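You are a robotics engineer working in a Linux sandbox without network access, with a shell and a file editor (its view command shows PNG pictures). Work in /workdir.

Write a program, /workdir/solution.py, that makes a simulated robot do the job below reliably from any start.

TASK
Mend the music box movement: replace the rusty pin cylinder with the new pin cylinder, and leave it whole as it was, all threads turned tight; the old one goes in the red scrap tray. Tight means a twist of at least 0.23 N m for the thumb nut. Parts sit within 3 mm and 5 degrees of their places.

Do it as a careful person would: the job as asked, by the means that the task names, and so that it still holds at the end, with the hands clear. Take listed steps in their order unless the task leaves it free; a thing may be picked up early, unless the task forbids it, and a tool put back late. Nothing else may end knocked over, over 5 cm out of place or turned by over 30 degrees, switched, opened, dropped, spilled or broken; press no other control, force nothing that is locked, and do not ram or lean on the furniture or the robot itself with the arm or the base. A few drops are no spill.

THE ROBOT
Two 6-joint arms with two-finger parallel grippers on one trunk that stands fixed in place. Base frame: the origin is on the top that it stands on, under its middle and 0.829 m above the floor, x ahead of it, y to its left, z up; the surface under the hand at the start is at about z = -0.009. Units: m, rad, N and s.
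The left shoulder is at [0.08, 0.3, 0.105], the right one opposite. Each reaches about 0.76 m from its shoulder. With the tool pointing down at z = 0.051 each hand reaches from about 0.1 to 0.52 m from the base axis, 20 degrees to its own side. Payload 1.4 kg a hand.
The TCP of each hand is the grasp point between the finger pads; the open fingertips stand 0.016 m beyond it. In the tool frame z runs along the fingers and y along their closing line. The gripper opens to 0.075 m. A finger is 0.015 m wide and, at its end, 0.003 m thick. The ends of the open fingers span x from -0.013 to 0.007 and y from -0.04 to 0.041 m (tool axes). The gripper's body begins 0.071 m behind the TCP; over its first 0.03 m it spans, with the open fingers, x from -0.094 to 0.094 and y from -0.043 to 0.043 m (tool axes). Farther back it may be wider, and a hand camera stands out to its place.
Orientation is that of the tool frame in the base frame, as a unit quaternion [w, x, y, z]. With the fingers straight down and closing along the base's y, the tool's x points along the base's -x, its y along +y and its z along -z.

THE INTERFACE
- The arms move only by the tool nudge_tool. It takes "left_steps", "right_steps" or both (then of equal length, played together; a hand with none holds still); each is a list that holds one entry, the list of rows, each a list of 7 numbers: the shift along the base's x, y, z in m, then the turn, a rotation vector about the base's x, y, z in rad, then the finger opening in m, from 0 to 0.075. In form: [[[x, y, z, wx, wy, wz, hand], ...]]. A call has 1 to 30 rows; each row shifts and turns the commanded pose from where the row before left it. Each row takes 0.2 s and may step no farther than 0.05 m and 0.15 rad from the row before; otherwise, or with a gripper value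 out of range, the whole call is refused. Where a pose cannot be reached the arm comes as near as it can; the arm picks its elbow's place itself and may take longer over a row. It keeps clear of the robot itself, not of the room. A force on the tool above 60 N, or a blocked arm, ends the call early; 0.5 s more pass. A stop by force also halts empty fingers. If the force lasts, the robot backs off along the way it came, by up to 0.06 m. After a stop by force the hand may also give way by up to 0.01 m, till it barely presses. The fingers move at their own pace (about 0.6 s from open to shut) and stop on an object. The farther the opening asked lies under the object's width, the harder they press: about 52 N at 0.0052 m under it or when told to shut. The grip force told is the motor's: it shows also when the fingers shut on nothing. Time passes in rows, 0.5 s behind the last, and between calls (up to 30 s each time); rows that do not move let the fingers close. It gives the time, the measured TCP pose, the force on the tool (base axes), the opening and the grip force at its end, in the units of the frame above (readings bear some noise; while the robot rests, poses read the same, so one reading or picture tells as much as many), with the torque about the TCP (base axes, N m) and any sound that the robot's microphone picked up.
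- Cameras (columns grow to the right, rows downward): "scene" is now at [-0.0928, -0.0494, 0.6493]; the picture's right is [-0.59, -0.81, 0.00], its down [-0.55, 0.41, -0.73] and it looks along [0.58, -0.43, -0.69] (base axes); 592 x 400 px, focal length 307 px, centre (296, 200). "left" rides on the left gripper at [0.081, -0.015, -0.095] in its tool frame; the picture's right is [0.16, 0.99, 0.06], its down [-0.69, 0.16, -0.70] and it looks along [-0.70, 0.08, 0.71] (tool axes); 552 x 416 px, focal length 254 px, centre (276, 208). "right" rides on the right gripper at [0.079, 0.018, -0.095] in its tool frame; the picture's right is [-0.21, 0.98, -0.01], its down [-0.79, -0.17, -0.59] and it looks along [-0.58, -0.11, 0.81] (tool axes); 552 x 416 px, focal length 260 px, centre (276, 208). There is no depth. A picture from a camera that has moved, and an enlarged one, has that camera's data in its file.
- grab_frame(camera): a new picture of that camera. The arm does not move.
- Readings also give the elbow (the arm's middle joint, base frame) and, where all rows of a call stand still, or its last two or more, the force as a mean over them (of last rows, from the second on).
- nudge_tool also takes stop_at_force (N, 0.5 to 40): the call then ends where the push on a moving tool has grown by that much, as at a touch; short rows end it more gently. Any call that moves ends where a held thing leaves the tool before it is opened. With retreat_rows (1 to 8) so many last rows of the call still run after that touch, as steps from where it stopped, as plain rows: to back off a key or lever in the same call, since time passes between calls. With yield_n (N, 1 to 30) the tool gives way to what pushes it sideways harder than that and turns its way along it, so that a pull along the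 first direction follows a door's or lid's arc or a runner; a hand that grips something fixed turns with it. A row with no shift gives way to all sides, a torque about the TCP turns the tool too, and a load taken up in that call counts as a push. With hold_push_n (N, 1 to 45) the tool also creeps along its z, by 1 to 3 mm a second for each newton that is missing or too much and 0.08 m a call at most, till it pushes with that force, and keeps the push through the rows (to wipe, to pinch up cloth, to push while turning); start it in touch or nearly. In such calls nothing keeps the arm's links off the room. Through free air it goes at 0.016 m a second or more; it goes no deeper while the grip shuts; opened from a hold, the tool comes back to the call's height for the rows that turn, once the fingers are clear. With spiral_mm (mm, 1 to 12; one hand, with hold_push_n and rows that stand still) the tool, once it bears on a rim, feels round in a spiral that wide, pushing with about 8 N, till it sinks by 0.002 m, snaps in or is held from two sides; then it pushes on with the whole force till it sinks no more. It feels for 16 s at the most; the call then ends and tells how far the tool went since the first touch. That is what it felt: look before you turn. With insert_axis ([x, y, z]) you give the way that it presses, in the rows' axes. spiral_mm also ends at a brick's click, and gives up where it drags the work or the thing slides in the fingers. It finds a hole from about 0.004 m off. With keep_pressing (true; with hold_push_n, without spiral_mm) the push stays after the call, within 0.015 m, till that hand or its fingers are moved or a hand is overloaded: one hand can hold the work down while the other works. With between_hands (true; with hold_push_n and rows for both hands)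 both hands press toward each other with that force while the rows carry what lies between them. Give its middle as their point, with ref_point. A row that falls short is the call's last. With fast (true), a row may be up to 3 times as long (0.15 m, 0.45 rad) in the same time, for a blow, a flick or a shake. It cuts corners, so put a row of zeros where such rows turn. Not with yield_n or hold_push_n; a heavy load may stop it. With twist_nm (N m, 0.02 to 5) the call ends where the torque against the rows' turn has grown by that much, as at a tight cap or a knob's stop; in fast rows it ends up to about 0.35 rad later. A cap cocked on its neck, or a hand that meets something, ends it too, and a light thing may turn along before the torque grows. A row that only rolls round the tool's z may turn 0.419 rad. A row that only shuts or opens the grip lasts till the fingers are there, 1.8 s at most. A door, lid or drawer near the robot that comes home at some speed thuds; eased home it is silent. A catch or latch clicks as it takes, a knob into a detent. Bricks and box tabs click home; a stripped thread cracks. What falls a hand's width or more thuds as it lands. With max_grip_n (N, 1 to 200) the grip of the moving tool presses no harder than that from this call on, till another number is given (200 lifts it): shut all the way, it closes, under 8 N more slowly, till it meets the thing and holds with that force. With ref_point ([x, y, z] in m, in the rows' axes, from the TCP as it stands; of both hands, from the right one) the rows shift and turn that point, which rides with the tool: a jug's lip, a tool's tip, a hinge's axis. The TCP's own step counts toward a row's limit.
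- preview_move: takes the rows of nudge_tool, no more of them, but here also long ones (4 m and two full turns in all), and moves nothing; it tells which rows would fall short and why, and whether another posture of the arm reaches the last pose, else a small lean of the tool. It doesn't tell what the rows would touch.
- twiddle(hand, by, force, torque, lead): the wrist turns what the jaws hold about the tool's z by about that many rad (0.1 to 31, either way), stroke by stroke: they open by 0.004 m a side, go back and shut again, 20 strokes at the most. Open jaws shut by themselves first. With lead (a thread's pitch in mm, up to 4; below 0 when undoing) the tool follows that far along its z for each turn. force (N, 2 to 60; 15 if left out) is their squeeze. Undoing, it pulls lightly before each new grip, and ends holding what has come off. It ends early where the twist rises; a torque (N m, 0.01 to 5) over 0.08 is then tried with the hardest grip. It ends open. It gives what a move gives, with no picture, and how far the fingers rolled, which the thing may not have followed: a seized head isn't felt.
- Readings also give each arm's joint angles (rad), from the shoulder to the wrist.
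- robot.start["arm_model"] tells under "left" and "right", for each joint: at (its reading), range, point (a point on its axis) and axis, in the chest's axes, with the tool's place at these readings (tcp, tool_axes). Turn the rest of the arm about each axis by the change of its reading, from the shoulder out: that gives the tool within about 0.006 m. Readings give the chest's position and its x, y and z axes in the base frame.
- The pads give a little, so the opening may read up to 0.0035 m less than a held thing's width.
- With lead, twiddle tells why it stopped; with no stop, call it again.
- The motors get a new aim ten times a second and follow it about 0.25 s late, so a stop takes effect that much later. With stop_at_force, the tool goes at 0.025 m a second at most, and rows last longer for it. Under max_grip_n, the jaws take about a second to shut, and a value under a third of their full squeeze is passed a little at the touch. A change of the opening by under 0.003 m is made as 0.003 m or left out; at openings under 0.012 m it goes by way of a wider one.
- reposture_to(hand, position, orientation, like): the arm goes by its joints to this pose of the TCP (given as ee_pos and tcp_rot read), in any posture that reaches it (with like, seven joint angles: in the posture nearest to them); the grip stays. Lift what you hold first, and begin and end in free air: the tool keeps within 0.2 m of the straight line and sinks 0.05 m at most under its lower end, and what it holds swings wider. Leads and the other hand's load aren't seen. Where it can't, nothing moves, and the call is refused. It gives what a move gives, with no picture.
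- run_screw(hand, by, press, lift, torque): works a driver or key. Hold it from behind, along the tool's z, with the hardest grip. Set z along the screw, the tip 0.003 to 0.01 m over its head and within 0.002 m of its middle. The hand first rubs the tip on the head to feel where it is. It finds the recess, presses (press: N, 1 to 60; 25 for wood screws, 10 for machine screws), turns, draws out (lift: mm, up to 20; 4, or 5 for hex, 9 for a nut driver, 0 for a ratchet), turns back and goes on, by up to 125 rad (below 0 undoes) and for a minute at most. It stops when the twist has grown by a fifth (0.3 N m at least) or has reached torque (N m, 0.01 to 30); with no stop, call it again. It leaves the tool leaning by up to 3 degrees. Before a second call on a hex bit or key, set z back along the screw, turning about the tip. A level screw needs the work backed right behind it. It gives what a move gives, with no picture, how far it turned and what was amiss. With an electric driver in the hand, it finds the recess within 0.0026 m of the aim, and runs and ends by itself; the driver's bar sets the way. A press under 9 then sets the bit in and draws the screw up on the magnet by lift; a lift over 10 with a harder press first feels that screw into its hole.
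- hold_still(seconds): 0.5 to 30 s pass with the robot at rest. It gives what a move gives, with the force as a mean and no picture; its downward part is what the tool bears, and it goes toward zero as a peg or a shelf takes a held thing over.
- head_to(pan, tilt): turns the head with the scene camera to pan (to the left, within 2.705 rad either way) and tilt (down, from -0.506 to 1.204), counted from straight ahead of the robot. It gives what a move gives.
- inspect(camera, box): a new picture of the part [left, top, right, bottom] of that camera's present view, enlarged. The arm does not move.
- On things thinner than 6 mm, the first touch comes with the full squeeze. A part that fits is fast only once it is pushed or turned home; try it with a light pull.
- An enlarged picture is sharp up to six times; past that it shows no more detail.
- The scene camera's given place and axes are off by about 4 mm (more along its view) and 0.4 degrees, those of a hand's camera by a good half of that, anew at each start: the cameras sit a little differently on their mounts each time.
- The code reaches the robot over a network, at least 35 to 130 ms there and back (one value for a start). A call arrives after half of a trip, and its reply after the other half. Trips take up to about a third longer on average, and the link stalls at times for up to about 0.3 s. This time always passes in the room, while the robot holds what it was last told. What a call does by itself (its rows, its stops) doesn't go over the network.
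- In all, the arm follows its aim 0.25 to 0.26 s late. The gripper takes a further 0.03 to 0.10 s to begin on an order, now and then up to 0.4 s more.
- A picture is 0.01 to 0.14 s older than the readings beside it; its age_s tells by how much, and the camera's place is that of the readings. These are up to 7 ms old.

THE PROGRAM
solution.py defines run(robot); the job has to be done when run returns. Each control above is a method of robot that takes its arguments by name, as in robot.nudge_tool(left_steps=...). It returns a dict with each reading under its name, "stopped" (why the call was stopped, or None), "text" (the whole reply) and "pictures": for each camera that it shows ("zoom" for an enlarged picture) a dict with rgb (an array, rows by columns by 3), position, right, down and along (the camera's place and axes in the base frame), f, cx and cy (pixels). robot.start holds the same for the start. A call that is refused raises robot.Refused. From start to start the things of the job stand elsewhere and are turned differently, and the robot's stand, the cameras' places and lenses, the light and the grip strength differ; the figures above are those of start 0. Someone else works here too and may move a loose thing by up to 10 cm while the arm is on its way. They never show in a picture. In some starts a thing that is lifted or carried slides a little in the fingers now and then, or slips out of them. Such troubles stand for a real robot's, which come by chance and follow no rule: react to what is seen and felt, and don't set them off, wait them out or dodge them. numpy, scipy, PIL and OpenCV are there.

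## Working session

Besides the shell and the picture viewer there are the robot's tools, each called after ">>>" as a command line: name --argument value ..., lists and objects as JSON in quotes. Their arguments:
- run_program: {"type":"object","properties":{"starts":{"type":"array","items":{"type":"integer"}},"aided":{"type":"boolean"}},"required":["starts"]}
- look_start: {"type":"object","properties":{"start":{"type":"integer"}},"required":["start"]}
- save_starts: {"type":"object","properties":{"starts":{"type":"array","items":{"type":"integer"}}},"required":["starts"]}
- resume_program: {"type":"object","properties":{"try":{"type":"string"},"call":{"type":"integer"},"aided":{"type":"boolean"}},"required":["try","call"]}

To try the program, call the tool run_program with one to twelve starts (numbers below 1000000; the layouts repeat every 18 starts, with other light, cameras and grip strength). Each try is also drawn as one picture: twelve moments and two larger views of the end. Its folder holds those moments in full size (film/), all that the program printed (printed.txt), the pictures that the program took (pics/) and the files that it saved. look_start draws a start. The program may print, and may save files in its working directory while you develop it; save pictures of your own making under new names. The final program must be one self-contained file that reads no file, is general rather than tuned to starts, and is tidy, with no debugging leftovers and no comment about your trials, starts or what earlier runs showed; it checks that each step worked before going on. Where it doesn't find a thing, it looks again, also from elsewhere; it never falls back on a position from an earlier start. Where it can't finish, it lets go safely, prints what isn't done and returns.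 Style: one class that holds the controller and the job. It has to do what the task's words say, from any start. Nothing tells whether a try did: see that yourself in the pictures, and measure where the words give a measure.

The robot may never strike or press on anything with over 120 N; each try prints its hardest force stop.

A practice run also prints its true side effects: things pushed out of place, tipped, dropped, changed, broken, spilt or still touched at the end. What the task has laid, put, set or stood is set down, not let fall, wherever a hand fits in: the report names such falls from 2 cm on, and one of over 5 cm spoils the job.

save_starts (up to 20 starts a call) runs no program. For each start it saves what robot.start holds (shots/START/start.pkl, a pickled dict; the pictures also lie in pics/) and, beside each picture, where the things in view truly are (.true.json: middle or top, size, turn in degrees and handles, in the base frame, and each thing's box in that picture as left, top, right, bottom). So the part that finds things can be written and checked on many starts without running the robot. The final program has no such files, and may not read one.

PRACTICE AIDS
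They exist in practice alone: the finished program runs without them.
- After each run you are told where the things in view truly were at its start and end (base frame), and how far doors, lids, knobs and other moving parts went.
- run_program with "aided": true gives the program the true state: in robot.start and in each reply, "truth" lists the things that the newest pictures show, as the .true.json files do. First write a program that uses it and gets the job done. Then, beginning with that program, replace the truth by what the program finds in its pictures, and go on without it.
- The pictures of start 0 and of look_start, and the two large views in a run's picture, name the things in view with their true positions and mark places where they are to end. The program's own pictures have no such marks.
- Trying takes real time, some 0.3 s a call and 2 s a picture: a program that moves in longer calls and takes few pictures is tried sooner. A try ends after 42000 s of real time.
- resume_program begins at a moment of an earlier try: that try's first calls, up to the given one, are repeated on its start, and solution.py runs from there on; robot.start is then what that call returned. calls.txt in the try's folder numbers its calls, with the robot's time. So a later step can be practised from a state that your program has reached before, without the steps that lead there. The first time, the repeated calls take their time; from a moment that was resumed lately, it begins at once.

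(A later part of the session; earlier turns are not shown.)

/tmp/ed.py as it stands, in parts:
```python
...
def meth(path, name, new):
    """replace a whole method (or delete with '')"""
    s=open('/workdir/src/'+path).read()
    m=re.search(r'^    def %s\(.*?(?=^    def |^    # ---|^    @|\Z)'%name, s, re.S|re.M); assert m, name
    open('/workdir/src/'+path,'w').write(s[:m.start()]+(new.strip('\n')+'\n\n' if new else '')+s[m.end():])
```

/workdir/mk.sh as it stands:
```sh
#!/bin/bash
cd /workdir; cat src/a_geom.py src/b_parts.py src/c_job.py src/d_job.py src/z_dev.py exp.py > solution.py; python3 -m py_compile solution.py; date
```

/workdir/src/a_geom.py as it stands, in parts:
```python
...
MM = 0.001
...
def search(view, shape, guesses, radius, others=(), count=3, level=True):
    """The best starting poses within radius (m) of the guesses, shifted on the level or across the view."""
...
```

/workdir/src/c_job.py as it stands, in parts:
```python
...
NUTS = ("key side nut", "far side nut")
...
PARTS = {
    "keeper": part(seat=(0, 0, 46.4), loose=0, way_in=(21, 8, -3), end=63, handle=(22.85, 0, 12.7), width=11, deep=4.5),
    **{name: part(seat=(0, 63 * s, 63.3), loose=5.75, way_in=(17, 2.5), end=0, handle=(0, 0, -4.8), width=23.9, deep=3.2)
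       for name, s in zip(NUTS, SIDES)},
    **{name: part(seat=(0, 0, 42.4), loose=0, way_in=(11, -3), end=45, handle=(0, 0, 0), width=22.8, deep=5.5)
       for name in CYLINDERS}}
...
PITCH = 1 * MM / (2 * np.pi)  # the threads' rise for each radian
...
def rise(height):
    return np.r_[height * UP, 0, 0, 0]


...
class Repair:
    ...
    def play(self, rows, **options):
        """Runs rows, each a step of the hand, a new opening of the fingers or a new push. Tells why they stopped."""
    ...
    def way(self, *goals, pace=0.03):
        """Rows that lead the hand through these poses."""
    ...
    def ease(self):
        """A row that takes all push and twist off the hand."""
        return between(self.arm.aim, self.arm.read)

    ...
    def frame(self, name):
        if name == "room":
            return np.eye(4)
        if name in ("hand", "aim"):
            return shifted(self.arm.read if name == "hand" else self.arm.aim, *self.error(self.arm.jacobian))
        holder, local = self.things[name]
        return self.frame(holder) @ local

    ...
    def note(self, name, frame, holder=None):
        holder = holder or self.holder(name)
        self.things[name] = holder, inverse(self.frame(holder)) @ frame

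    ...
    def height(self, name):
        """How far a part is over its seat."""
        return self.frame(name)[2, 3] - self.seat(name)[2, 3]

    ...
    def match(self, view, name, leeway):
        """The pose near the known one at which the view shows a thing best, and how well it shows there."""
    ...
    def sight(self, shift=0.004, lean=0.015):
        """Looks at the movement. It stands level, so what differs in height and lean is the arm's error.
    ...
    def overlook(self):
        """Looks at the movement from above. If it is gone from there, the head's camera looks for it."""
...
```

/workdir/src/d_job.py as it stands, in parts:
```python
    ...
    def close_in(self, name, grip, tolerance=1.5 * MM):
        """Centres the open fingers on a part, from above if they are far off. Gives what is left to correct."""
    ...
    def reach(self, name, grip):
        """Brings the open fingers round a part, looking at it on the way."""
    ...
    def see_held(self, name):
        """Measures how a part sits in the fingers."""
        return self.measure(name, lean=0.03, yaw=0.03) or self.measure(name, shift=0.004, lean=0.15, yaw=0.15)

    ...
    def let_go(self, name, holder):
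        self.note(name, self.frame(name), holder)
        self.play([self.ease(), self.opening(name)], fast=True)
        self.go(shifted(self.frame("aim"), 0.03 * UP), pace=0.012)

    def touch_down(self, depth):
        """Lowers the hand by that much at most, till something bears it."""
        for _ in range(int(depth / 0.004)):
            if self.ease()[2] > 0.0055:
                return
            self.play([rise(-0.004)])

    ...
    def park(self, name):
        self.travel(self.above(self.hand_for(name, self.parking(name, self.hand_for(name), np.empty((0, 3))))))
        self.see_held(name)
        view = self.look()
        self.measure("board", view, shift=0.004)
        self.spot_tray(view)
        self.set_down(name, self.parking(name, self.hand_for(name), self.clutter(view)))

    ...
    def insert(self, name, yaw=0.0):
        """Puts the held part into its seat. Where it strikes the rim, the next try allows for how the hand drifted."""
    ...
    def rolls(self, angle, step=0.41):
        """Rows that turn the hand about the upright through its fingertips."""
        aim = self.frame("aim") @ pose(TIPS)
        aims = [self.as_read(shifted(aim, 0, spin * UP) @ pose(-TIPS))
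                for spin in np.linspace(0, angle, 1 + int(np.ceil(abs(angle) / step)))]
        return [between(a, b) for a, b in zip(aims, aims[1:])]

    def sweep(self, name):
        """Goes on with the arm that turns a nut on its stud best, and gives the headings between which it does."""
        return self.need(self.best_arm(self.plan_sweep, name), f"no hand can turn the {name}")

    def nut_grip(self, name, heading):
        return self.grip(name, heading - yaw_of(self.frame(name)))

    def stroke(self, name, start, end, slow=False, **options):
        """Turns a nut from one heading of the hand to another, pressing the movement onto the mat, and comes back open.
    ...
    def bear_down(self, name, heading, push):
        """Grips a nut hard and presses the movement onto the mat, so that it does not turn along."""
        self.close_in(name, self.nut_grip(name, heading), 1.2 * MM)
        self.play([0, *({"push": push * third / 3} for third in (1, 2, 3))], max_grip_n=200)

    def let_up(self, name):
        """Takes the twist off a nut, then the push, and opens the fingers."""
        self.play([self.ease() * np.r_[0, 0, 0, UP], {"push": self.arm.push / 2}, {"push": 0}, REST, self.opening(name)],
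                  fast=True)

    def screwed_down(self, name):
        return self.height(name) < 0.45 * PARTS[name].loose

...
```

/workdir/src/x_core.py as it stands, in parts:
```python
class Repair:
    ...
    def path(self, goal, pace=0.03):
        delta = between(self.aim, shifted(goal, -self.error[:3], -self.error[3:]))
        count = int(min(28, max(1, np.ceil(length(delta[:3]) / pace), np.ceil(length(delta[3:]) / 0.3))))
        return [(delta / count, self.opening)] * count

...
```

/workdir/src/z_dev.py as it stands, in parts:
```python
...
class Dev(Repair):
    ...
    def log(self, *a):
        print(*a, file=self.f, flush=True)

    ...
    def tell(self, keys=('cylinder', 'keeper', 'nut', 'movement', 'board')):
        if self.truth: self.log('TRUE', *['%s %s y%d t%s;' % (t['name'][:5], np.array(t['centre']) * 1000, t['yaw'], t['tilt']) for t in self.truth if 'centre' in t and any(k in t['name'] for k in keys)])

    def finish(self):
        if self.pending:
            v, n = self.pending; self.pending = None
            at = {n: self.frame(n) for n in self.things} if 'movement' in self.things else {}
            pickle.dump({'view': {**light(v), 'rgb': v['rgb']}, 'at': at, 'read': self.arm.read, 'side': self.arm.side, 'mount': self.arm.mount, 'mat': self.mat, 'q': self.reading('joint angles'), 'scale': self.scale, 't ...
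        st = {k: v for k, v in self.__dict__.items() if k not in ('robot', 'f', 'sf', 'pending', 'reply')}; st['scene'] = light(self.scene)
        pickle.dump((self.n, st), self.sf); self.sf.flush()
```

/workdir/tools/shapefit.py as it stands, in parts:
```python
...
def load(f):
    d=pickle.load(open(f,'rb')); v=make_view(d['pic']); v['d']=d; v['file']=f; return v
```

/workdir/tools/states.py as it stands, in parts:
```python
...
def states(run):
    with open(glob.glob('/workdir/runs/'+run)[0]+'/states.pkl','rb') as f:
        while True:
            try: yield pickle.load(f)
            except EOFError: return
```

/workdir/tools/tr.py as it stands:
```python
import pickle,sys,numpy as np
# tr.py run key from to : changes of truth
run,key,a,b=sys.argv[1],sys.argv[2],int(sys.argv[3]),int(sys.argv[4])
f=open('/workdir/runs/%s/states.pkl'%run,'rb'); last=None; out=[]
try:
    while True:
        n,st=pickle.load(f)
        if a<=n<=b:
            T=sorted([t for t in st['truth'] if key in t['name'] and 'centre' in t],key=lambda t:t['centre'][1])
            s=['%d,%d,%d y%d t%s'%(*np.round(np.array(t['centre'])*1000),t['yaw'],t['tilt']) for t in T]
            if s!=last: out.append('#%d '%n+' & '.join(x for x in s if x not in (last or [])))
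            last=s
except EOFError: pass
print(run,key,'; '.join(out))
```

```bash
cd /workdir && ./lgs 050_start87 93 175 150; python3 tools/tr.py 050_start87 thumb 90 175
```

```text
 #93 r=[-0.1 0.6 1.2] [0 -0.1 0.3] n12 op39 -> [341.9 -78 86.6] [2.9 -1.8 -74.9] F [1 1 1] Mz -0.05 op 38.9 0 
 #94 r=[-1 0 -0.5] [-0.1 0.1 0.1] n12 op39 -> [340.6 -77.7 85.3] [2.8 -1.7 -74.9] F [0 0 0] Mz 0.06 op 38.9 0 
#95 far side [-0.6 0.9 0.1] S0.66 hand [-0.9 -0.6 7.3]
 #96 g200 r=[-15.6 -33.5 -67.5] [-12.6 6.8 -0.2] n4 op0 -> [338.6 -79 76.1] [1.6 -0.6 -74.8] F [-4 -3 24] Mz 0.04 op 23.4 55 
 #97 r=[5 4.5 5.6] [4.7 6.1 45.4] n8 op0 -> [340.9 -78.7 78.7] [2.2 -1.3 -29.7] F [-4 -2 22] Mz -0.08 op 23.4 55 
 #98 r=[9.3 28.9 60.4] [11.3 -5.5 -0.7] n5 op39 -> [338.9 -77.5 83.4] [2.9 -1.5 -29.5] F [3 1 0] Mz 0.03 op 38.3 0 
 #99 r=[1.4 0.1 1.5] [1.3 2.2 -45.8] n2 op39 -> [338 -76.6 84.7] [2.6 -1.5 -74.6] F [4 2 1] Mz 0.04 op 38.3 0 
#100 far side [1.4 -0.9 0.2] S0.67 hand [-3.5 2.2 6.2]
 #101 r=[0.6 -0.2 0.6] [0 0 0.7] n12 op39 -> [339.6 -77.9 85.6] [2.8 -1.7 -74.6] F [-1 1 0] Mz -0.04 op 38.3 0 
 #102 r=[0.9 -0.1 0.3] [0 0 -0.1] n12 op39 -> [341.4 -77.2 87.1] [2.8 -2 -74.5] F [-3 -1 -1] Mz 0.03 op 38.3 0 
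#103 far side [-0.7 -0.1 -0.4] S0.65 hand [-1.8 -0.9 9.2]
 #104 g40 r=[-7.5 -16 -32.6] [-6.1 3.3 -0.1] n2 op0 -> [340.6 -78.7 84.9] [2.3 -1.6 -74.6] F [2 1 14] Mz 0.06 op 22.8 32 
 #105 r=[-9.6 8.7 0] [12.9 6.5 222.9] n10 op0 -> [336.8 -76.1 82.6] [2.9 0.4 147.7] F [-1 1 13] Mz -0.12 op 22.8 32 
 #106 r=[16.5 7 32.2] [7.5 4.8 -223] n24 op39 -> [340.2 -78.4 85.3] [2.8 -1.7 -74.8] F [1 0 0] Mz 0.01 op 38.9 0 
#107 far side [0.5 -0.1 0.7] S0.64 hand [-1.6 0.8 6.8]
 #108 g40 r=[-7.5 -16 -32.5] [-6 3.3 -0.1] n2 op0 -> [340.7 -79.5 82.8] [2.4 -1.8 -74.6] F [0 2 13] Mz 0.0 op 23.4 32 
 #109 r=[-9.6 8.7 0] [12.8 6.4 223] n10 op0 -> [336.1 -76 80.8] [3 0.2 147.5] F [-3 -1 12] Mz -0.11 op 23.4 33 
 #110 r=[17.7 7.5 33.9] [7.5 4.8 -223] n24 op39 -> [341.4 -78.3 87.1] [2.9 -1.7 -74.5] F [2 1 1] Mz 0.05 op 38.3 0 
#111 far side [-0.2 0.2 0.7] S0.70 hand [-1.2 -0.5 7.9]
 #112 g40 r=[-7.4 -16 -32.6] [-6 3.3 -0.1] n2 op0 -> [340.8 -79.3 84.5] [2.2 -1.4 -74.6] F [-1 -1 10] Mz 0.02 op 23.1 32 
 #113 r=[-9.6 8.7 0] [12.9 6.4 222.9] n10 op0 -> [335.9 -75.6 82.5] [3 0 148.1] F [0 4 13] Mz -0.06 op 23.4 33 
 #114 r=[16.6 7.4 33.2] [7.5 4.8 -223] n24 op39 -> [341 -78.6 87.3] [2.8 -1.7 -74.8] F [0 2 0] Mz -0.04 op 38.3 0 
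#115 far side [0.2 0.1 0.8] S0.70 hand [-0.8 0.2 7.3]
 #116 g40 r=[-7.4 -15.9 -32.5] [-6 3.3 -0.1] n2 op0 -> [340.1 -78.3 85.1] [2.4 -1.7 -74.4] F [2 1 12] Mz 0.1 op 23.1 33 
 #117 r=[-9.6 8.7 0] [12.9 6.5 223] n10 op0 -> [336.3 -76.1 82.4] [3 0 148] F [-2 3 11] Mz -0.1 op 23.1 33 
 #118 r=[17 7.8 33.6] [7.5 4.8 -223] n24 op39 -> [340.3 -77.8 88.4] [2.9 -1.8 -74.7] F [-1 0 0] Mz -0.04 op 38.0 0 
#119 far side [0.3 -0.3 0.6] S0.72 hand [-1.7 0.7 7.7]
 #120 g40 r=[-7.3 -15.9 -32.6] [-6.1 3.3 -0.1] n2 op0 -> [340.4 -78.6 85.5] [2.4 -1.7 -74.6] F [-4 -1 10] Mz 0.01 op 23.4 32 
 #121 r=[-9.6 8.7 0] [12.9 6.5 222.9] n10 op0 -> [336.7 -76.5 83.6] [2.9 0 148] F [-4 -1 12] Mz -0.12 op 23.4 33 
 #122 r=[17.4 7.2 33.3] [7.5 4.8 -223] n24 op39 -> [341.1 -77.2 88.6] [2.8 -1.8 -74.8] F [-2 -1 -1] Mz -0.04 op 38.6 0 
#123 far side [0 0.3 0.6] S0.72 hand [-2.2 0 7.5]
 #124 g40 r=[-7.2 -15.9 -32.6] [-6.1 3.3 -0.1] n2 op0 -> [340.8 -78.3 86.2] [2.3 -1.7 -74.6] F [-3 -1 10] Mz -0.01 op 22.8 32 
 #125 r=[-9.6 8.7 0] [12.9 6.5 222.9] n10 op0 -> [337.9 -76.6 84.1] [2.8 0.2 148.2] F [0 4 13] Mz -0.07 op 22.8 32 
 #126 r=[17 6.7 33.5] [7.5 4.8 -223] n24 op39 -> [341.2 -77.2 89.9] [2.8 -2 -74.7] F [-2 -2 -2] Mz 0.06 op 38.9 0 
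#127 far side [-0.4 0.6 0.2] S0.71 hand [-0.9 -0.5 8.3]
 #128 g40 r=[-7.2 -15.8 -32.6] [-6.1 3.3 -0.1] n2 op0 -> [340.4 -78.2 87.6] [2.3 -1.7 -74.8] F [1 0 14] Mz 0.01 op 23.4 33 
 #129 r=[-9.6 8.8 0] [12.9 6.5 222.9] n10 op0 -> [337.3 -75.7 84.9] [2.9 0.7 147.9] F [-1 2 14] Mz -0.11 op 23.4 33 
 #130 r=[16.4 7.4 32.9] [7.5 4.8 -223] n24 op39 -> [340.6 -77.7 89.7] [2.9 -1.8 -74.6] F [0 0 -1] Mz 0.01 op 38.3 0 
#131 far side [1.1 -0.5 0.3] S0.72 hand [-1.9 1.4 8]
 #132 g40 r=[-7.1 -15.8 -32.6] [-6.1 3.3 -0.1] n2 op0 -> [341.2 -78.4 87.3] [2.6 -1.9 -74.6] F [-1 0 11] Mz 0.04 op 22.8 33 
 #133 r=[-9.6 8.7 0] [12.9 6.5 222.9] n10 op0 -> [337.8 -76.3 85] [2.9 0.5 147.8] F [2 4 12] Mz -0.08 op 22.8 32 
 #134 r=[17.8 7.2 33.1] [7.5 4.8 -223] n24 op39 -> [342 -76.7 89.9] [2.9 -1.8 -74.5] F [-1 0 -1] Mz 0.07 op 38.9 0 
#135 far side [-0.5 0.3 -0.2] S0.71 hand [-1.7 -0.8 8.3]
 #136 g40 r=[-7.1 -15.8 -32.7] [-6.1 3.3 -0.1] n2 op0 -> [340.6 -77.9 87.6] [2.3 -1.6 -74.4] F [1 1 13] Mz -0.01 op 23.4 33 
 #137 r=[-9.6 8.8 0] [12.9 6.5 222.9] n10 op0 -> [341 -79.9 79.3] [2.4 -0.1 144.1] F [2 2 10] Mz -0.63 op 23.8 30 
 #138 r=[16.2 6.7 33] [7.5 4.8 -223] n24 op39 -> [340.3 -77.7 91.1] [3 -2 -74.4] F [0 0 -1] Mz 0.0 op 38.3 0 
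#139 far side [-0.8 -0.8 0.2] S0.72 hand [-1.9 -0.1 9.4]
 #140 g40 r=[-7.1 -15.8 -32.6] [-6.1 3.3 -0.1] n2 op0 -> [340.1 -78.7 88.6] [2.5 -1.8 -74.6] F [-1 0 10] Mz -0.03 op 23.1 33 
 #141 r=[-9.6 8.8 0] [12.9 6.5 222.9] n10 op0 -> [340.1 -80.4 80.1] [2 0 144.8] F [1 1 7] Mz -0.61 op 23.8 29 
 #142 r=[16.8 6.8 32.2] [7.5 4.8 -223] n24 op39 -> [341.6 -78.9 89.8] [2.8 -2 -74.4] F [1 1 0] Mz -0.03 op 38.6 0 
#143 far side [-0.3 -0.7 0] S0.72 hand [-1.3 -1 8]
 #144 g40 r=[-7.2 -15.8 -32.6] [-6 3.3 -0.1] n2 op0 -> [340.1 -79.2 87.2] [2.4 -1.6 -74.6] F [0 0 12] Mz -0.01 op 23.1 32 
 #145 r=[-9.6 8.8 -0.1] [12.9 6.4 222.9] n10 op0 -> [339.8 -80.4 78.7] [2.1 0.3 143.6] F [-1 0 7] Mz -0.73 op 23.8 30 
 #146 r=[16.1 7.1 33.2] [7.5 4.8 -223] n24 op39 -> [340.5 -78.7 90.6] [2.9 -1.9 -74.4] F [-1 1 -2] Mz -0.04 op 38.6 0 
#147 far side [-0.5 0 -0.1] S0.72 hand [-1.9 -0.5 8.8]
 #148 g40 r=[-3 -1.1 -3.5] [-2.9 -5.1 111.6] n8 op0 -> [352.2 -91.3 87.6] [1.9 -3.6 32.1] F [1 -6 0] Mz -0.64 op 23.4 35 
 #149 r=[1.3 -0.4 16.2] [-2 -5.5 111.6] n8 op0 -> [343.4 -79.3 105.7] [2.1 -1.5 148] F [2 2 1] Mz -0.1 op 23.4 30 
#150 movement [0.8 0.3 0] [0.9 -1 1.3] S0.14 hand [37.3 48.4 98.4]
movement [28.8 22.7 2.9] [-0.2 -0.2 7.1] S0.19 hand [50 14.8 95.4]
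#151 far side [1.3 4.5 1] [0.1 -0.1 0] S0.14 hand [4 13.5 7.4]
#152 far side [3.8 12.5 7] [13 0.4 0] S0.25 hand [2.1 5.4 1.3]
 #153 r=[0 0 -4] [0 0 0] n1 op0 -> [340.3 -80.4 100] [2 -0.7 148.3] F [3 3 0] Mz -0.03 op 23.4 30 
 #154 r=[0 0 -4] [0 0 0] n1 op0 -> [340.2 -80.9 95.3] [2 -0.7 148.3] F [2 2 2] Mz -0.04 op 23.4 30 
 #155 r=[0 0 -4] [0 0 0] n1 op0 -> [340.7 -80.3 92] [2 -0.8 148.3] F [2 2 1] Mz -0.01 op 23.4 30 
 #156 r=[0 0 -4] [0 0 0] n1 op0 -> [340.7 -80.4 88.3] [2.1 -0.8 148.3] F [2 2 1] Mz -0.06 op 23.4 30 
 #157 r=[0 0 -4] [0 0 0] n1 op0 -> [340.6 -80 84.9] [2.2 -1 148.4] F [1 0 2] Mz 0.0 op 23.4 30 
 #158 r=[0 0 -4] [0 0 0] n1 op0 -> [340.5 -80.6 82.4] [2.3 -1.1 148.3] F [2 2 3] Mz -0.05 op 23.4 30 
 #159 r=[1.2 -1.5 2.1] [-0.6 -0.2 -0.5] n2 op39 -> [340.1 -81.1 82.3] [2.1 -1 148.3] F [0 -1 0] Mz 0.02 op 38.6 0 
 #160 r=[-0.2 -0.2 30.1] [0 0 0] n3 op39 -> [337.6 -83.5 105.5] [1.2 -0.1 148.3] F [0 0 -2] Mz -0.01 op 38.6 0 
 #161 r=[-1.3 -17.7 1.6] [-0.5 11.8 -222.8] n16 op39 -> [338.3 -97.7 113.7] [3.2 -1.5 -74.4] F [3 2 2] Mz 0.05 op 38.6 0 
#162 movement [11.1 11.8 -4.3] [-0.7 0.9 1.4] S0.19 hand [-40.7 17.8 107]
movement [20.8 23.4 -9.1] [-1.2 2.6 -0.8] S0.19 hand [-32.5 30.5 111.8]
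#163 far side [4.3 4.7 -1.8] S0.12 hand [0.6 6.3 39.2]
LookupError: the far side nut is not where it was
 #164 r=[-4.7 -48.2 4.9] [-2.7 -5 101.5] n8 op70 -> [335 -148.2 121.6] [3.1 -1.5 26.2] F [1 0 0] Mz -0.06 op 69.6 0 
#165 movement [8.3 22.5 18] [-1.2 -1.2 1.4] S0.19 hand [-37.5 12.4 96.4]
movement [11.5 25.6 33.4] [0.1 -0.1 2.3] S0.24 hand [-41.7 13.7 81.1]
 #166 r=[-19.1 -148 27.3] [0 1.1 -27.9] n7 op70 -> [320.4 -294.9 146.1] [1.9 -1.6 -1.1] F [5 0 2] Mz -0.03 op 69.6 0 
 #167 head_to pan=-0.3 tilt=0.96 -> [320.1 -295 146.4] [1.9 -1.6 -1.1] F [4 1 2] Mz -0.05 op 69.6 0 
 #168 hold_still secon=0.5 -> [320.1 -295 146.4] [1.9 -1.6 -1.1] F [3 0 2] Mz -0.05 op 69.6 0 
#170 scene movement [292.2 -325.6 22.1] 0.31
#171 scene movement [301.9 -337.7 6.2] 0.25
#172 scene movement [420.4 -81 3.5] 0.69
#173 scene movement [421.2 -80.8 2.6] 0.68
 #174 r=[104.6 199.6 -26.2] [1.1 -3.1 28.7] n10 op70 -> [420.7 -94.4 122.4] [4.6 -3.7 27.4] F [-4 -2 -2] Mz -0.05 op 69.6 0 
#175 movement [0.6 0.3 0.2] [0.6 -0.1 0] S0.71 hand [1.2 17.8 114.2]
050_start87 thumb #90 341,-85,68 y107 t0 & 240,-57,14 y-128 t0; #96 342,-85,68 y107 t0; #97 342,-84,68 y152 t0; #105 342,-84,68 y14 t0; #106 342,-84,68 y11 t0; #109 342,-84,69 y-127 t0; #113 342,-84,70 y96 t0; #114 342,-84,70 y97 t0; #116 342,-84,70 y96 t0; #117 342,-84,70 y-42 t0; #121 342,-84,71 y-179 t0; #125 343,-85,71 y44 t1; #126 343,-85,71 y44 t0; #128 342,-85,71 y45 t0; #129 343,-84,71 y-92 t1; #130 343,-84,71 y-91 t0; #133 343,-84,71 y131 t1; #134 343,-84,71 y112 t0; #136 342,-84,71 y112 t0; #137 342,-85,71 y114 t0; #140 342,-85,71 y115 t0; #141 341,-85,71 y115 t0; #142 341,-86,71 y116 t0; #144 342,-85,71 y116 t0; #145 341,-86,71 y116 t0; #148 359,-101,73 y-152 t2; #149 347,-87,89 y-122 t5; #150 346,-87,89 y-122 t5; #151 343,-87,86 y-122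 t5; #153 343,-88,83 y-122 t5; #154 343,-88,79 y-122 t5; #155 343,-88,75 y-121 t5; #156 343,-88,72 y-121 t5; #157 343,-88,69 y-121 t5; #158 343,-88,66 y-121 t5; #159 342,-82,42 y-165 t90
```

```bash
cd /workdir && sed -n 236,275p src/d_job.py; cat tools/tr.py; python3 tools/tr.py 050_start85 thumb 15 80;  python3 tools/tr.py 050_start85 movem 15 80
```

```text
    def parking(self, name, grip, clutter):
        """The nearest place on the board's front with room for a part and the hand."""
        board, bodies, stance = self.frame("board"), self.obstacles(name, *self.held()), self.righted(name, grip)
        if name in NUTS and self.holder("keeper") == "movement":
            bodies.append((self.shape("keeper"), self.parking("keeper", self.grip("keeper", 0), clutter)))
        rim = corners(self.shape("board"), np.eye(4)).max(0)[:2] + 0.014 * (name == "keeper")
        outlines = (skin(placed(self.shape(name), stance) + placed(self.shape(name), self.stance(name)), 0.01),
                    carry(stance @ grip, skin(fingers(self.opening(name)) + CAMERA, 0.015)))
        handy = np.array([yaw_of(self.frame("movement")), yaw_of(board)])
        if name in CYLINDERS:
            handy = self.bearing(board) + np.array([0, np.pi])
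        anyhow = np.r_[handy[0] + np.array([0, np.pi]), yaw_of(board) + np.arange(8) * np.pi / 4]
        for yaws, least in ((handy, 0.002), (anyhow, -0.01)):
            spots = np.array([flat(carry(board, (x, y, 0)), yaw) for yaw in yaws
                              for x in np.arange(-0.1, 0.01, 0.004) for y in np.arange(-0.17, 0.18, 0.01)])
            own, hand = (np.array([carry(spot, points) for spot in spots]) for points in outlines)
            gap = np.min([(rim - np.abs(carry(inverse(board), own)[..., :2])).min((1, 2)), clearance(own, bodies),
                          KDTree(clutter).query(own)[0].min(1)], 0)
            gap[gap > least] = np.minimum(gap[gap > least], clearance(hand[gap > least], bodies) + 0.003)
            merit = np.minimum(gap, 0.014) - 0.02 * length(spots[:, :2, 3] - self.frame(name)[:2, 3])
            for index in np.argsort(-merit):
                if gap[index] > least and self.reaches(shifted(spots[index] @ stance @ grip, 0.03 * UP)):
                    self.log('parking', name, (inverse(board) @ spots[index])[:2, 3] * 1000, 'gap %.1f' % (gap[index] * 1000), len(clutter), 'lean %d yaw %d' % (np.degrees(np.arccos(-grip[2, 2] * .99999)), np.degrees(yaw_of(spots[index]))))  # DEV
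                    return spots[index] @ stance
        raise RuntimeError(f"there is no room for the {name} on the board")

    # ------------------------------------------------------------ handling

    def close_in(self, name, grip, tolerance=1.5 * MM):
        """Centres the open fingers on a part, from above if they are far off. Gives what is left to correct."""
        for attempt in range(6):
            self.see(name)
            goal = self.level(name) @ grip
            shift, spin = np.split(between(self.frame("hand"), goal), 2)
            if length(shift * [1, 1, 0.7]) < tolerance + 0.4 * MM * attempt and abs(spin[2]) < 0.12:
                return np.r_[shift, 0, 0, 0]
            if length(shift) > 0.007:
                self.go(drawn_back(self.frame("hand"), 0.025))
                self.settle(drawn_back(goal, 0.022), 0.003)
            self.settle(goal)
import pickle,sys,numpy as np
# tr.py run key from to : changes of truth
run,key,a,b=sys.argv[1],sys.argv[2],int(sys.argv[3]),int(sys.argv[4])
f=open('/workdir/runs/%s/states.pkl'%run,'rb'); last=None; out=[]
try:
    while True:
        n,st=pickle.load(f)
        if a<=n<=b:
            T=sorted([t for t in st['truth'] if key in t['name'] and 'centre' in t],key=lambda t:t['centre'][1])
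            s=['%d,%d,%d y%d t%s'%(*np.round(np.array(t['centre'])*1000),t['yaw'],t['tilt']) for t in T]
            if s!=last: out.append('#%d '%n+' & '.join(x for x in s if x not in (last or [])))
            last=s
except EOFError: pass
print(run,key,'; '.join(out))
050_start85 thumb #15 310,-294,58 y51 t0 & 325,-173,57 y-97 t0; #20 309,-294,58 y51 t0; #21 309,-294,58 y95 t0; #22 309,-294,59 y95 t0; #25 310,-295,59 y95 t0; #26 310,-295,59 y-43 t0; #27 310,-295,59 y-40 t0; #29 309,-294,59 y-40 t0 & 325,-173,57 y-98 t0; #30 309,-295,60 y-178 t0; #31 309,-295,60 y-177 t0; #34 309,-295,60 y45 t0 & 325,-174,57 y-98 t0; #37 325,-173,57 y-98 t0; #38 309,-295,61 y-92 t0 & 325,-174,57 y-98 t0; #42 309,-295,61 y130 t0; #43 309,-295,61 y131 t0; #45 309,-295,61 y130 t0; #46 309,-295,62 y-7 t0; #49 325,-174,57 y-97 t0; #50 309,-295,63 y-144 t0; #53 325,-174,57 y-98 t0; #54 309,-295,63 y78 t0; #57 309,-295,63 y79 t0 & 325,-174,57 y-97 t0; #58 309,-296,64 y-60 t0; #59 309,-296,64 y-59 t0; #61 309,-295,64 y-61 t0; #62 309,-296,64 y161 t0; #65 310,-296,64 y163 t0; #66 309,-296,64 y26 t1; #67 309,-296,64 y26 t0; #70 309,-296,64 y-112 t1; #71 309,-296,64 y-130 t0; #73 183,-321,57 y11 t0 & 303,-298,64 y-20 t0; #74 340,-414,63 y118 t6 & 283,-306,74 y88 t6; #75 341,-414,63 y118 t6; #76 336,-414,57 y117 t0 & 304,-302,73 y92 t2; #77 309,-300,73 y93 t1; #78 310,-299,71 y93 t1; #79 310,-299,67 y93 t1; #80 310,-299,64 y93 t1
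050_start85 movem #15 312,-233,32 y-97 t0; #29 312,-233,32 y-98 t0; #41 312,-234,32 y-98 t0; #49 312,-234,32 y-97 t0; #53 312,-234,32 y-98 t0; #57 312,-234,32 y-97 t0; #73 244,-314,32 y11 t0; #74 313,-358,40 y118 t6; #76 313,-357,32 y117 t0
```

```bash
cd /workdir && cat > tools/jumps.py <<'EOF'
import pickle,sys,glob,re,numpy as np
for d in sorted(sum([glob.glob('/workdir/runs/%s*'%p) for p in sys.argv[1:]],[])):
    try: log=open(d+'/log.txt').read()
    except: continue
    calls={}
    step=None
    for l in log.split('\n'):
        if l.startswith('====='): step=l
        m=re.match(r'\s*#(\d+) (.*)',l)
        if m and '->' in l: calls[int(m[1])]=(step,m[2])
    f=open(d+'/states.pkl','rb'); last=None; out=[]
    try:
        while True:
            n,st=pickle.load(f)
            if not st['truth']: break
            T=sorted([t for t in st['truth'] if 'thumb' in t['name'] and 'centre' in t],key=lambda t:t['centre'][1])
            if n in calls and calls[n][0] and re.search('(take_off|lay_aside).*nut',calls[n][0]):
                c=calls[n][1]
                m=re.search(r'Mz (\S+)',c)
                if m and float(m[1])<-0.3 and re.search(r'n(9|10|11) op0',c): out.append('#%d Mz%s'%(n,m[1]))
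                if last and len(T)==len(last) and re.search(r'n2\d op',c):
                    for a,b in zip(last,T):
                        dy=(b['yaw']-a['yaw']+180)%360-180
                        if abs(dy)>6: out.append('#%d dy%d'%(n,dy))
            last=T
    except EOFError: pass
    print(d.split('/')[-1],' '.join(out))
EOF
python3 tools/jumps.py 036 038 039 040 041 042 043 044 045 046 047 048 049 050 | awk 'NF>1{print} NF==1{n++} END{print n" without"}'
```

```text
036_start39 #103 dy-175
044_start68 #71 dy-9 #144 dy-11
050_start85 #71 dy-18
050_start87 #134 dy-19 #137 Mz-0.63 #141 Mz-0.61 #145 Mz-0.73
41 without
```

```bash
cd /workdir && ./lgs 044_start68 68 80 150; python3 tools/tr.py 044_start68 thumb 56 80; ./lgs 044_start68 142 154 150; python3 tools/tr.py 044_start68 thumb 130 156; ls runs/050_start87 | head -20; grep -n -E "^ *13[3-7]" runs/050_start87/calls.txt | cut -c1-400; cat runs/050_start87/printed.txt | tail -20
```

```text
#68 key side [0.8 0 0.2] S0.70 hand [-1.5 1.2 9]
 #69 g40 r=[-10.3 -9.8 -25.9] [-3.5 4.5 0] n2 op0 -> [379.7 -222.9 86.3] [-0.6 0.5 -95.5] F [1 1 9] Mz 0.01 op 23.2 35 
 #70 r=[-0.6 10.9 -1.1] [21.9 5 222.5] n10 op0 -> [382.6 -220.3 86.2] [0.5 1.3 127.2] F [0 0 13] Mz -0.06 op 23.2 35 
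 #71 r=[11.7 -1.2 26.6] [-2 -6.2 -223.4] n24 op39 -> [379.1 -221.7 86.6] [-0.2 0.6 -95.3] F [-1 0 -1] Mz 0.03 op 39.2 0 
#72 key side [-0.7 0.9 0] S0.70 hand [-0.8 0.3 8.4]
 #73 g40 r=[0.3 -3.7 0.4] [0.6 0.1 111.7] n8 op0 -> [380.8 -224.1 89.1] [0.6 -0.5 15.3] F [-6 -2 0] Mz -0.09 op 23.6 32 
 #74 r=[3.2 1.4 14.6] [0.6 0.2 111.7] n8 op0 -> [386.1 -222.6 101.1] [0.3 0.9 127.2] F [4 1 0] Mz -0.06 op 23.6 32 
#75 movement [-0.3 1.8 0] [0.7 0 0.1] S0.67 hand [-58.4 -34.9 94.3]
#76 key side [-0.9 0.4 1.2] [0.2 -0.1 0] S0.72 hand [-1.1 -0.1 8.8]
parking keeper [-64 100] gap 15.9 0 lean 0 yaw 1
parking key side nut [8 -30] gap 15.3 0 lean 0 yaw 3
 #77 r=[-40.8 -62 16.8] [0.1 0.8 -122.2] n10 op0 -> [345 -288 118.9] [1.1 0.1 6.7] F [4 1 0] Mz 0.05 op 23.2 32 
#78 key side [-0.2 0 0.3] [0.3 0.3 0] S0.79 hand [-0.9 -0.1 8.6]
#79 board [-4.2 -2.1 1.2] [0 0 0.1] S0.63 hand [10.9 29.3 110.9]
parking keeper [-56 100] gap 14.0 311 lean 0 yaw 1
parking key side nut [8 -30] gap 14.9 311 lean 0 yaw 1
 #80 r=[-3.9 -2 -73.1] [-0.3 -0.2 -1.9] n5 op0 -> [340.9 -287.4 51.3] [1 -1.6 4.5] F [0 -1 0] Mz 0.04 op 23.2 32 
044_start68 thumb #56 381,-223,73 y-62 t0 & 377,-92,68 y-175 t0; #58 381,-223,73 y161 t0; #62 380,-224,73 y23 t0; #63 381,-224,74 y24 t0; #65 381,-223,73 y27 t0; #66 381,-224,74 y-110 t0; #69 381,-224,73 y-112 t0; #70 381,-224,73 y111 t0; #71 380,-223,74 y102 t0; #73 381,-224,75 y-147 t1; #74 384,-226,88 y-36 t0; #77 344,-287,105 y-156 t1; #80 340,-286,38 y-158 t2
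 #142 g40 r=[-5.7 -12.5 -31] [-5 3.4 0] n2 op0 -> [377.6 -91.5 87.1] [-0.6 0.5 -75.6] F [-2 -1 10] Mz 0.01 op 23.2 32 
 #143 r=[-4.4 10.6 -1.1] [20.5 13.5 222.3] n10 op0 -> [380.9 -89.9 87.4] [-0.1 1.6 146.9] F [2 3 13] Mz -0.09 op 23.2 32 
 #144 r=[10.4 2 31.7] [0.3 -7.3 -223.4] n24 op39 -> [377.5 -90.5 88.4] [-0.3 0.4 -75.2] F [-1 0 -1] Mz 0.04 op 39.2 0 
#145 far side [-1.1 0.2 -0.3] S0.59* hand [-1.3 -0.6 9.3]
 #146 g40 r=[-5.7 -12.5 -31.1] [-5 3.4 0] n2 op0 -> [377.4 -91.6 87] [-0.6 0.5 -75.3] F [-1 -1 10] Mz 0.0 op 23.2 31 
 #147 r=[-4.4 10.6 -1.1] [20.5 13.5 222.3] n10 op0 -> [380 -88.7 87.5] [-0.2 1.7 147.1] F [1 2 15] Mz -0.08 op 23.2 32 
 #148 r=[9.7 2 31.6] [0.3 -7.3 -223.4] n24 op39 -> [377.9 -90.9 85.9] [-0.2 0.6 -75.5] F [2 1 0] Mz 0.0 op 39.2 0 
#149 far side [1.2 0.1 0.5] S0.55* hand [-1.3 0.2 6.3]
 #150 g40 r=[1.6 -3.4 0.5] [0.6 0.5 111.7] n8 op0 -> [379.4 -92.8 88.9] [0.3 0.7 35.6] F [1 -1 0] Mz -0.07 op 24.0 32 
 #151 r=[2.6 2.4 14.6] [0.5 0.6 111.7] n8 op0 -> [382.2 -91 99.6] [-0.8 0.9 147.4] F [3 3 1] Mz -0.06 op 24.0 32 
#152 movement [-1.2 1.2 0.4] [0.4 -0.1 -0.2] S0.63 hand [35.7 50.6 92.1]
movement [-1.2 1.2 0.4] [0.4 -0.1 -0.2] S0.63 hand [35.7 50.6 92.1]
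#153 far side [-1.2 -0.4 1.7] [-0.8 -0.7 0] S0.72 hand [-1.8 -0.1 6.7]
parking keeper [-56 100] gap 14.7 0 lean 0 yaw 3
parking far side nut [-68 110] gap 14.5 0 lean 0 yaw 1
 #154 r=[-127.9 -62.7 16.7] [-1.3 -1 -143.9] n11 op0 -> [255 -152.6 118.6] [0.5 0.1 4.9] F [4 3 1] Mz 0.01 op 24.0 32 
044_start68 thumb #130 341,-286,14 y-158 t0 & 378,-92,73 y-11 t0; #131 378,-92,73 y-149 t0; #132 378,-92,73 y-148 t0; #135 378,-92,74 y73 t1; #136 378,-92,74 y74 t0; #138 378,-92,73 y73 t0; #139 378,-92,74 y-64 t1; #140 378,-92,74 y-64 t0; #142 378,-92,73 y-64 t0; #143 378,-92,74 y159 t1; #144 378,-92,74 y148 t0; #146 378,-92,73 y148 t0; #147 378,-92,74 y11 t1; #148 378,-92,74 y10 t0; #150 378,-93,76 y121 t1; #151 380,-94,87 y-127 t1; #152 379,-94,87 y-127 t1; #154 254,-152,106 y91 t0
calls.txt
film
film.png
log.txt
pics
printed.txt
solution.py
states.pkl
v003.pkl
v004.pkl
v005.pkl
v008.pkl
v009.pkl
v011.pkl
v013.pkl
v015.pkl
v017.pkl
v022.pkl
v026.pkl
v030.pkl
133:133 283.6 s nudge_tool
134:134 289.2 s nudge_tool
135:135 289.3 s inspect
136:136 291.4 s nudge_tool
137:137 294.0 s nudge_tool
SKIP 1 far side nut no hand can take the far side nut
```

```bash
cd /workdir && cat > exp.py <<'EOF'
def run(robot):
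    j=Dev(robot, resume=('050_start87',135))
    try:
        name=NUTS[1]; a,b=j.sweep(name); K=('nut','movement')
        j.play([0,{"push":12}],max_grip_n=40); j.tell(K)
        for _ in range(4):
            j.play(j.rolls(0.06)); 
        j.tell(K)
        j.let_up(name); j.play(j.rolls(2.2),fast=True); j.close_in(name,j.nut_grip(name,a+2.4))
        j.play([0,{"push":12}],max_grip_n=40); j.tell(K)
        for _ in range(4):
            j.play(j.rolls(-0.25,0.145),twist_nm=0.25); j.tell(K)
        for _ in range(8):
            j.play(j.rolls(0.3,0.145),twist_nm=0.25); j.tell(K)
    finally: j.finish()
EOF
./mk.sh
```

```text
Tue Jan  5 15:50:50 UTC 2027
```

>>> resume_program --try "050_start87" --call 135 --aided true

```text
start 87: the program ran to its end; ended at 325 s after 27 calls; force stops 0; side effects: music nut0 is still touched; picture: runs/051_start87/film.png
truly, at the start (base frame, m): new pin cylinder middle [0.41, -0.32, 0.031], turned -79.0 degrees; bearing keeper middle [0.365, -0.144, 0.065], turned -76.0 degrees; thumb nut middle [0.341, -0.084, 0.068], turned 107.0 degrees; thumb nut middle [0.371, -0.209, 0.066], turned -76.0 degrees; rusty pin cylinder middle [0.356, -0.146, 0.051], turned -76.0 degrees; red scrap tray top [0.314, -0.336, 0.012], turned -79.0 degrees; roller heater lid middle [0.451, 0.287, 0.101], turned to -0.0 degrees (shut 0.0, open 95.0); roller heater middle [0.452, 0.288, 0.035], turned -79.0 degrees; roller heater switch middle [0.398, 0.2, 0.028], turned to -0.0 degrees (shut 0.0, open 50.0); red scrap tray middle [0.314, -0.336, 0.016], turned -79.0 degrees; hair dryer switch middle [0.273, 0.3, 0.047], turned to -0.0 degrees (shut 0.0, open 50.0); repair board middle [0.338, -0.21, 0.017],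 turned -79.0 degrees; hot roller middle [0.269, 0.358, 0.03], turned 101.0 degrees; hair dryer cord middle [0.47, 0.44, 0.055]; music box movement middle [0.351, -0.147, 0.04], turned -76.0 degrees; hair dryer middle [0.263, 0.265, 0.036], turned -79.0 degrees
truly, at the end (base frame, m): new pin cylinder middle [0.411, -0.32, 0.031], turned -79.0 degrees; bearing keeper middle [0.366, -0.145, 0.065], turned -76.0 degrees; thumb nut middle [0.342, -0.085, 0.071], turned -167.0 degrees; thumb nut middle [0.24, -0.057, 0.014], turned -128.0 degrees; rusty pin cylinder middle [0.357, -0.147, 0.051], turned -76.0 degrees; red scrap tray top [0.315, -0.337, 0.012], turned -79.0 degrees; roller heater lid middle [0.451, 0.287, 0.101], turned to -0.0 degrees (shut 0.0, open 95.0); music box movement middle [0.352, -0.148, 0.04], turned -76.0 degrees; roller heater middle [0.452, 0.288, 0.035], turned -79.0 degrees; roller heater switch middle [0.398, 0.2, 0.028], turned to -0.0 degrees (shut 0.0, open 50.0); hair dryer switch middle [0.273, 0.3, 0.047], turned to -0.0 degrees (shut 0.0, open 50.0); repair board middle [0.339, -0.21, 0.017], turned -79.0 degrees; wax heat dial middle [0.401, 0.048, 0.04], turned to 0.0 degrees (shut 0.0, open 140.0); hot roller middle [0.269, 0.358, 0.03], turned 101.0 degrees; hair dryer cord middle [0.47, 0.44, 0.055]; hair dryer middle [0.263, 0.265, 0.036], turned -79.0 degrees
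truly, parts that move: roller heater lid turns from 0 (shut) to 95 (open) degrees: -0 at the start, -0 to -0 on the way, -0 at the end; roller heater switch turns from 0 (shut) to 50 (open) degrees: -0 at the start, -0 to -0 on the way, -0 at the end; hair dryer switch turns from 0 (shut) to 50 (open) degrees: -0 at the start, -0 to -0 on the way, -0 at the end; nail lamp button slides from 0 (shut) to 3 (open) mm: -0 at the start, -0 to -0 on the way, -0 at the end; wax heat dial turns from 0 (shut) to 140 (open) degrees: 0 at the start, 0 to 0 on the way, 0 at the end; cleaner start button slides from 0 (shut) to 3 (open) mm: -0 at the start, -0 to -0 on the way, -0 at the end
```

```bash
cd /workdir && ./lgs 051_start87 0 40 150 | sed 's/thumb \[240[^;]*;//'
```

```text
(no output)
```

```bash
cd /workdir && ./lgs 051_start87 0 400 150 | sed 's/thumb \[240[^;]*;//'
```

```text
 #136 hold_still secon=0.5 -> [341.8 -76.6 89.9] [2.9 -1.9 -74.5] F [1 1 0] Mz 0.0 op 38.9 0 
 #137 g40 r=[-7.1 -15.8 -32.7] [-6.1 3.3 -0.1] n2 op0 -> [340.5 -77.9 87.4] [2.3 -1.6 -74.4] F [0 1 11] Mz 0.04 op 23.4 33 
TRUE thumb [342 -84 71] y112 t0;  music [352 -148 40] y-77 t0;
 #138 r=[0.2 0 0.1] [0.1 0.1 3.4] n1 op0 -> [340.5 -78.2 87.2] [2.3 -1.5 -73.1] F [-3 -1 11] Mz -0.3 op 23.4 32 
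 #139 r=[0.2 0.1 0.1] [0.1 0.1 3.4] n1 op0 -> [341.5 -78.7 86.9] [2.2 -1.5 -72] F [-5 0 10] Mz -0.7 op 23.4 33 
 #140 r=[0.2 0.1 0.1] [0.1 0.1 3.4] n1 op0 -> [341.3 -78.3 86.7] [2 -1.3 -68.9] F [-4 0 9] Mz -0.79 op 23.4 33 
 #141 r=[0.2 0.1 0.1] [0.1 0.1 3.4] n1 op0 -> [340.8 -78.1 86.7] [2.1 -1.5 -65.1] F [-4 -1 9] Mz -0.68 op 23.4 34 
TRUE thumb [342 -84 71] y114 t0;  music [352 -148 40] y-76 t0;
 #142 r=[6 15.5 31.8] [5.8 -3.5 -4.1] n5 op39 -> [340.9 -77.4 89.3] [2.6 -1.7 -65.4] F [1 1 0] Mz -0.01 op 38.3 0 
 #143 r=[-2.8 -1.6 -3.5] [-3.1 -5.8 125.9] n6 op39 -> [343.2 -79.6 89.9] [3.6 -1.1 59.8] F [5 3 2] Mz -0.04 op 38.3 0 
#144 far side [-1 3.2 -0.4] S0.76 hand [-2.4 7 12.1]
 #145 r=[3.9 -1.6 27] [0.1 0 -0.9] n1 op39 -> [343.8 -80.8 115.9] [3.6 -1.1 60.1] F [-6 -6 -2] Mz -0.01 op 38.3 0 
 #146 r=[-6 4.5 -7.4] [-0.4 -0.2 2] n12 op39 -> [338 -76 106.9] [2.9 -0.9 62] F [-2 -1 -1] Mz 0.0 op 38.3 0 
 #147 r=[-0.5 0.3 -21.8] [0 -0.2 0] n12 op39 -> [336.5 -76.6 83.5] [2.9 -0.5 62] F [1 2 0] Mz -0.03 op 38.3 0 
 #148 r=[0.3 0.6 1] [0.1 -0.3 0] n12 op39 -> [336.5 -76 85.3] [2.8 -0.9 61.9] F [0 1 0] Mz -0.03 op 38.3 0 
#149 far side [0.8 -0.4 -0.1] S0.77 hand [-2 -1.2 8]
 #150 g40 r=[-7.2 -4.8 -25.1] [-2.7 3.7 0.1] n2 op0 -> [336.6 -75.4 83.1] [2.7 -0.9 62.2] F [-2 -1 8] Mz 0.02 op 23.1 32 
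TRUE thumb [342 -84 71] y113 t0;  music [352 -148 40] y-76 t0;
 #151 twist=0.25 r=[1.4 -0.9 0.2] [-1 -0.5 -14.3] n2 op0 -> [337.3 -76.8 83.4] [2.7 -1.2 49] F [-2 -2 8] Mz 0.07 op 23.1 33 
TRUE thumb [342 -84 71] y100 t0;  music [352 -148 40] y-76 t0;
 #152 twist=0.25 r=[1.3 -1.1 0] [-0.9 -0.5 -14.3] n2 op0 -> [337.3 -76.3 83.6] [2.4 -1.3 34.8] F [-2 -4 9] Mz 0.11 op 23.1 33 
TRUE thumb [342 -84 71] y86 t0;  music [352 -148 40] y-76 t0;
 #153 twist=0.25 r=[1 -1.3 -0.2] [-0.9 -0.6 -14.3] n2 op0 -> [338.2 -76.1 84.1] [2.3 -1.1 20.3] F [2 1 11] Mz 0.1 op 23.1 32 
TRUE thumb [342 -84 71] y71 t0;  music [352 -148 40] y-76 t0;
 #154 twist=0.25 r=[0.8 -1.4 -0.4] [-0.8 -0.6 -14.3] n2 op0 -> [338.7 -76.3 84.4] [2.1 -1 6] F [2 0 11] Mz 0.08 op 23.1 33 
TRUE thumb [342 -84 71] y57 t0;  music [352 -148 40] y-76 t0;
 #155 twist=0.25 r=[-0.9 1.7 0.5] [1 0.7 17.2] n3 op0 -> [338.1 -76.6 84] [2.5 -1.3 20.8] F [-4 -2 9] Mz -0.06 op 23.1 32 
TRUE thumb [342 -84 71] y72 t0;  music [352 -148 40] y-76 t0;
 #156 twist=0.25 r=[-1.3 1.5 0.2] [1.1 0.6 17.2] n3 op0 -> [337.3 -75.9 83.5] [2.5 -1.3 38.5] F [-2 -1 8] Mz -0.07 op 23.1 33 
TRUE thumb [342 -84 71] y89 t0;  music [352 -148 40] y-76 t0;
 #157 twist=0.25 r=[-1.6 1.2 -0.2] [1.1 0.6 17.1] n3 op0 -> [337.2 -75.6 83.2] [2.5 -0.8 55.2] F [0 0 9] Mz -0.06 op 23.1 32 
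TRUE thumb [342 -84 71] y106 t0;  music [352 -148 40] y-76 t0;
 #158 twist=0.25 r=[-1.8 0.9 -0.5] [1.2 0.5 17.1] n3 op0 -> [336.5 -75.6 83.1] [2.7 -0.7 72.5] F [2 3 12] Mz -0.04 op 23.1 32 
TRUE thumb [342 -85 71] y124 t0;  music [352 -148 40] y-76 t0;
 #159 twist=0.25 r=[-1.8 0.4 -0.7] [1.2 0.4 17.1] n3 op0 -> [336.2 -75.4 83.2] [2.6 -0.3 89.7] F [2 3 12] Mz -0.05 op 23.1 32 
TRUE thumb [342 -85 71] y141 t1;  music [352 -148 40] y-76 t0;
 #160 twist=0.25 r=[-1.6 -0.1 -0.9] [1.2 0.3 17.1] n3 op0 -> [336.2 -75.5 83.5] [2.8 -0.3 107.1] F [4 3 12] Mz -0.07 op 23.1 33 
TRUE thumb [342 -85 71] y158 t1;  music [352 -148 40] y-76 t0;
 #161 twist=0.25 r=[-1.2 -0.5 -0.9] [1.2 0.2 17.1] n3 op0 -> [336.3 -75.6 83.8] [2.5 0.2 124.1] F [2 4 13] Mz -0.04 op 23.1 32 
TRUE thumb [342 -85 71] y175 t2;  music [352 -148 40] y-76 t0;
 #162 twist=0.25 r=[-0.7 -0.9 -0.8] [1.2 0.1 17.1] n3 op0 -> [336.9 -76.1 84.7] [2.5 0 141.5] F [2 4 12] Mz -0.09 op 23.1 33 
TRUE thumb [342 -85 71] y-167 t2;  music [352 -148 40] y-76 t0;
```

```bash
cd /workdir && cp -r src src_bak050 && cat tools/ed.py && python3 - <<'EOF'
import sys; sys.path.insert(0,'tools')
from ed import *
meth('d_job.py','undo','''    def run_up(self, name, first, last):
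        """Unscrews a nut and takes hold of it. Tells whether it ran freely all the way."""
        self.reach(name, self.nut_grip(name, first))
        angle = np.clip(PARTS[name].loose + 2 * MM - self.height(name), MM, 7 * MM) / PITCH
        if self.screwed_down(name):
            self.bear_down(name, first, 25)
            self.play(self.rolls(0.8, 0.1))
            self.let_up(name)
            self.play(self.rolls(-0.8), fast=True)
        for _ in range(int(np.ceil(angle / (last - first)))):
            if self.stroke(name, first, last, twist_nm=0.22) is None:
                return False
        self.close_in(name, self.nut_grip(name, first))
        self.play([0, {"push": 12}], max_grip_n=40)
        if self.play(self.rolls(0.42, 0.145), twist_nm=0.18) or self.screwed_down(name):
            self.let_up(name)
            return False
        return True

    def twist_off(self, name, angle):
        """Lifts the held nut as it turns it on. Tells whether it came off its stud, else it puts it back."""
        self.play([{"push": 0}, rise(-0.003), *self.rolls(0.45 * angle), rise(0.003)], fast=True)
        self.note(name, self.frame(name), "hand")
        rolls = self.rolls(0.55 * angle, 0.25)
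        self.play(np.add(rolls, rise(0.015 / len(rolls))), fast=True)
        standing = self.sight(lean=0.03)
        self.see_held(name)
        if standing and self.height(name) > PARTS[name].loose + 0.004:
            return True
        if not self.touch_down(0.032):
            return bool(self.overlook())
        self.let_go(name, "movement")
        return False

    def undo(self, name):
        """Takes a nut off its stud. Where it catches at the thread's start, a turn the other way frees it."""
        first, last = self.sweep(name)
        for _ in range(6):
            if not self.run_up(name, first, last):
                self.stroke(name, min(first + 2, last), first, True, twist_nm=0.15)
            elif self.twist_off(name, last - first - 0.42):
                return
        raise RuntimeError(f"the {name} does not come off")
''')
meth('d_job.py','touch_down','''    def touch_down(self, depth):
        """Lowers the hand by that much at most, and tells whether something came to bear it."""
        for _ in range(int(depth / 0.004)):
            if self.ease()[2] > 0.0055:
                return True
            self.play([rise(-0.004)])
        return False
''')
EOF
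cat > exp.py <<'EOF'
def run(robot):
    import os
    st=os.getcwd().split('start')[-1]
    j=Dev(robot, resume={'87':('050_start87',135),'85':('050_start85',72)}[st])
    try:
        name=NUTS[st=='87']; K=('nut','movement')
        if st=='85':
            first,last=j.sweep(name)
            j.play([0, {"push": 12}], max_grip_n=40)
            if j.play(j.rolls(0.42, 0.145), twist_nm=0.18):
                j.let_up(name); j.tell(K)
                j.stroke(name, min(first + 2, last), first, True, twist_nm=0.15); j.tell(K)
        j.undo(name); j.tell(K); j.park(name)
    finally: j.finish()
EOF
./mk.sh
```

```text
import re
def sub(path, old, new, n=1):
    s=open('/workdir/src/'+path).read()
    assert s.count(old)>=1, (path, old)
    assert n==0 or s.count(old)==n, (s.count(old), old)
    open('/workdir/src/'+path,'w').write(s.replace(old,new))
def meth(path, name, new):
    """replace a whole method (or delete with '')"""
    s=open('/workdir/src/'+path).read()
    m=re.search(r'^    def %s\(.*?(?=^    def |^    # ---|^    @|\Z)'%name, s, re.S|re.M); assert m, name
    open('/workdir/src/'+path,'w').write(s[:m.start()]+(new.strip('\n')+'\n\n' if new else '')+s[m.end():])
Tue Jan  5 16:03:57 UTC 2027
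```

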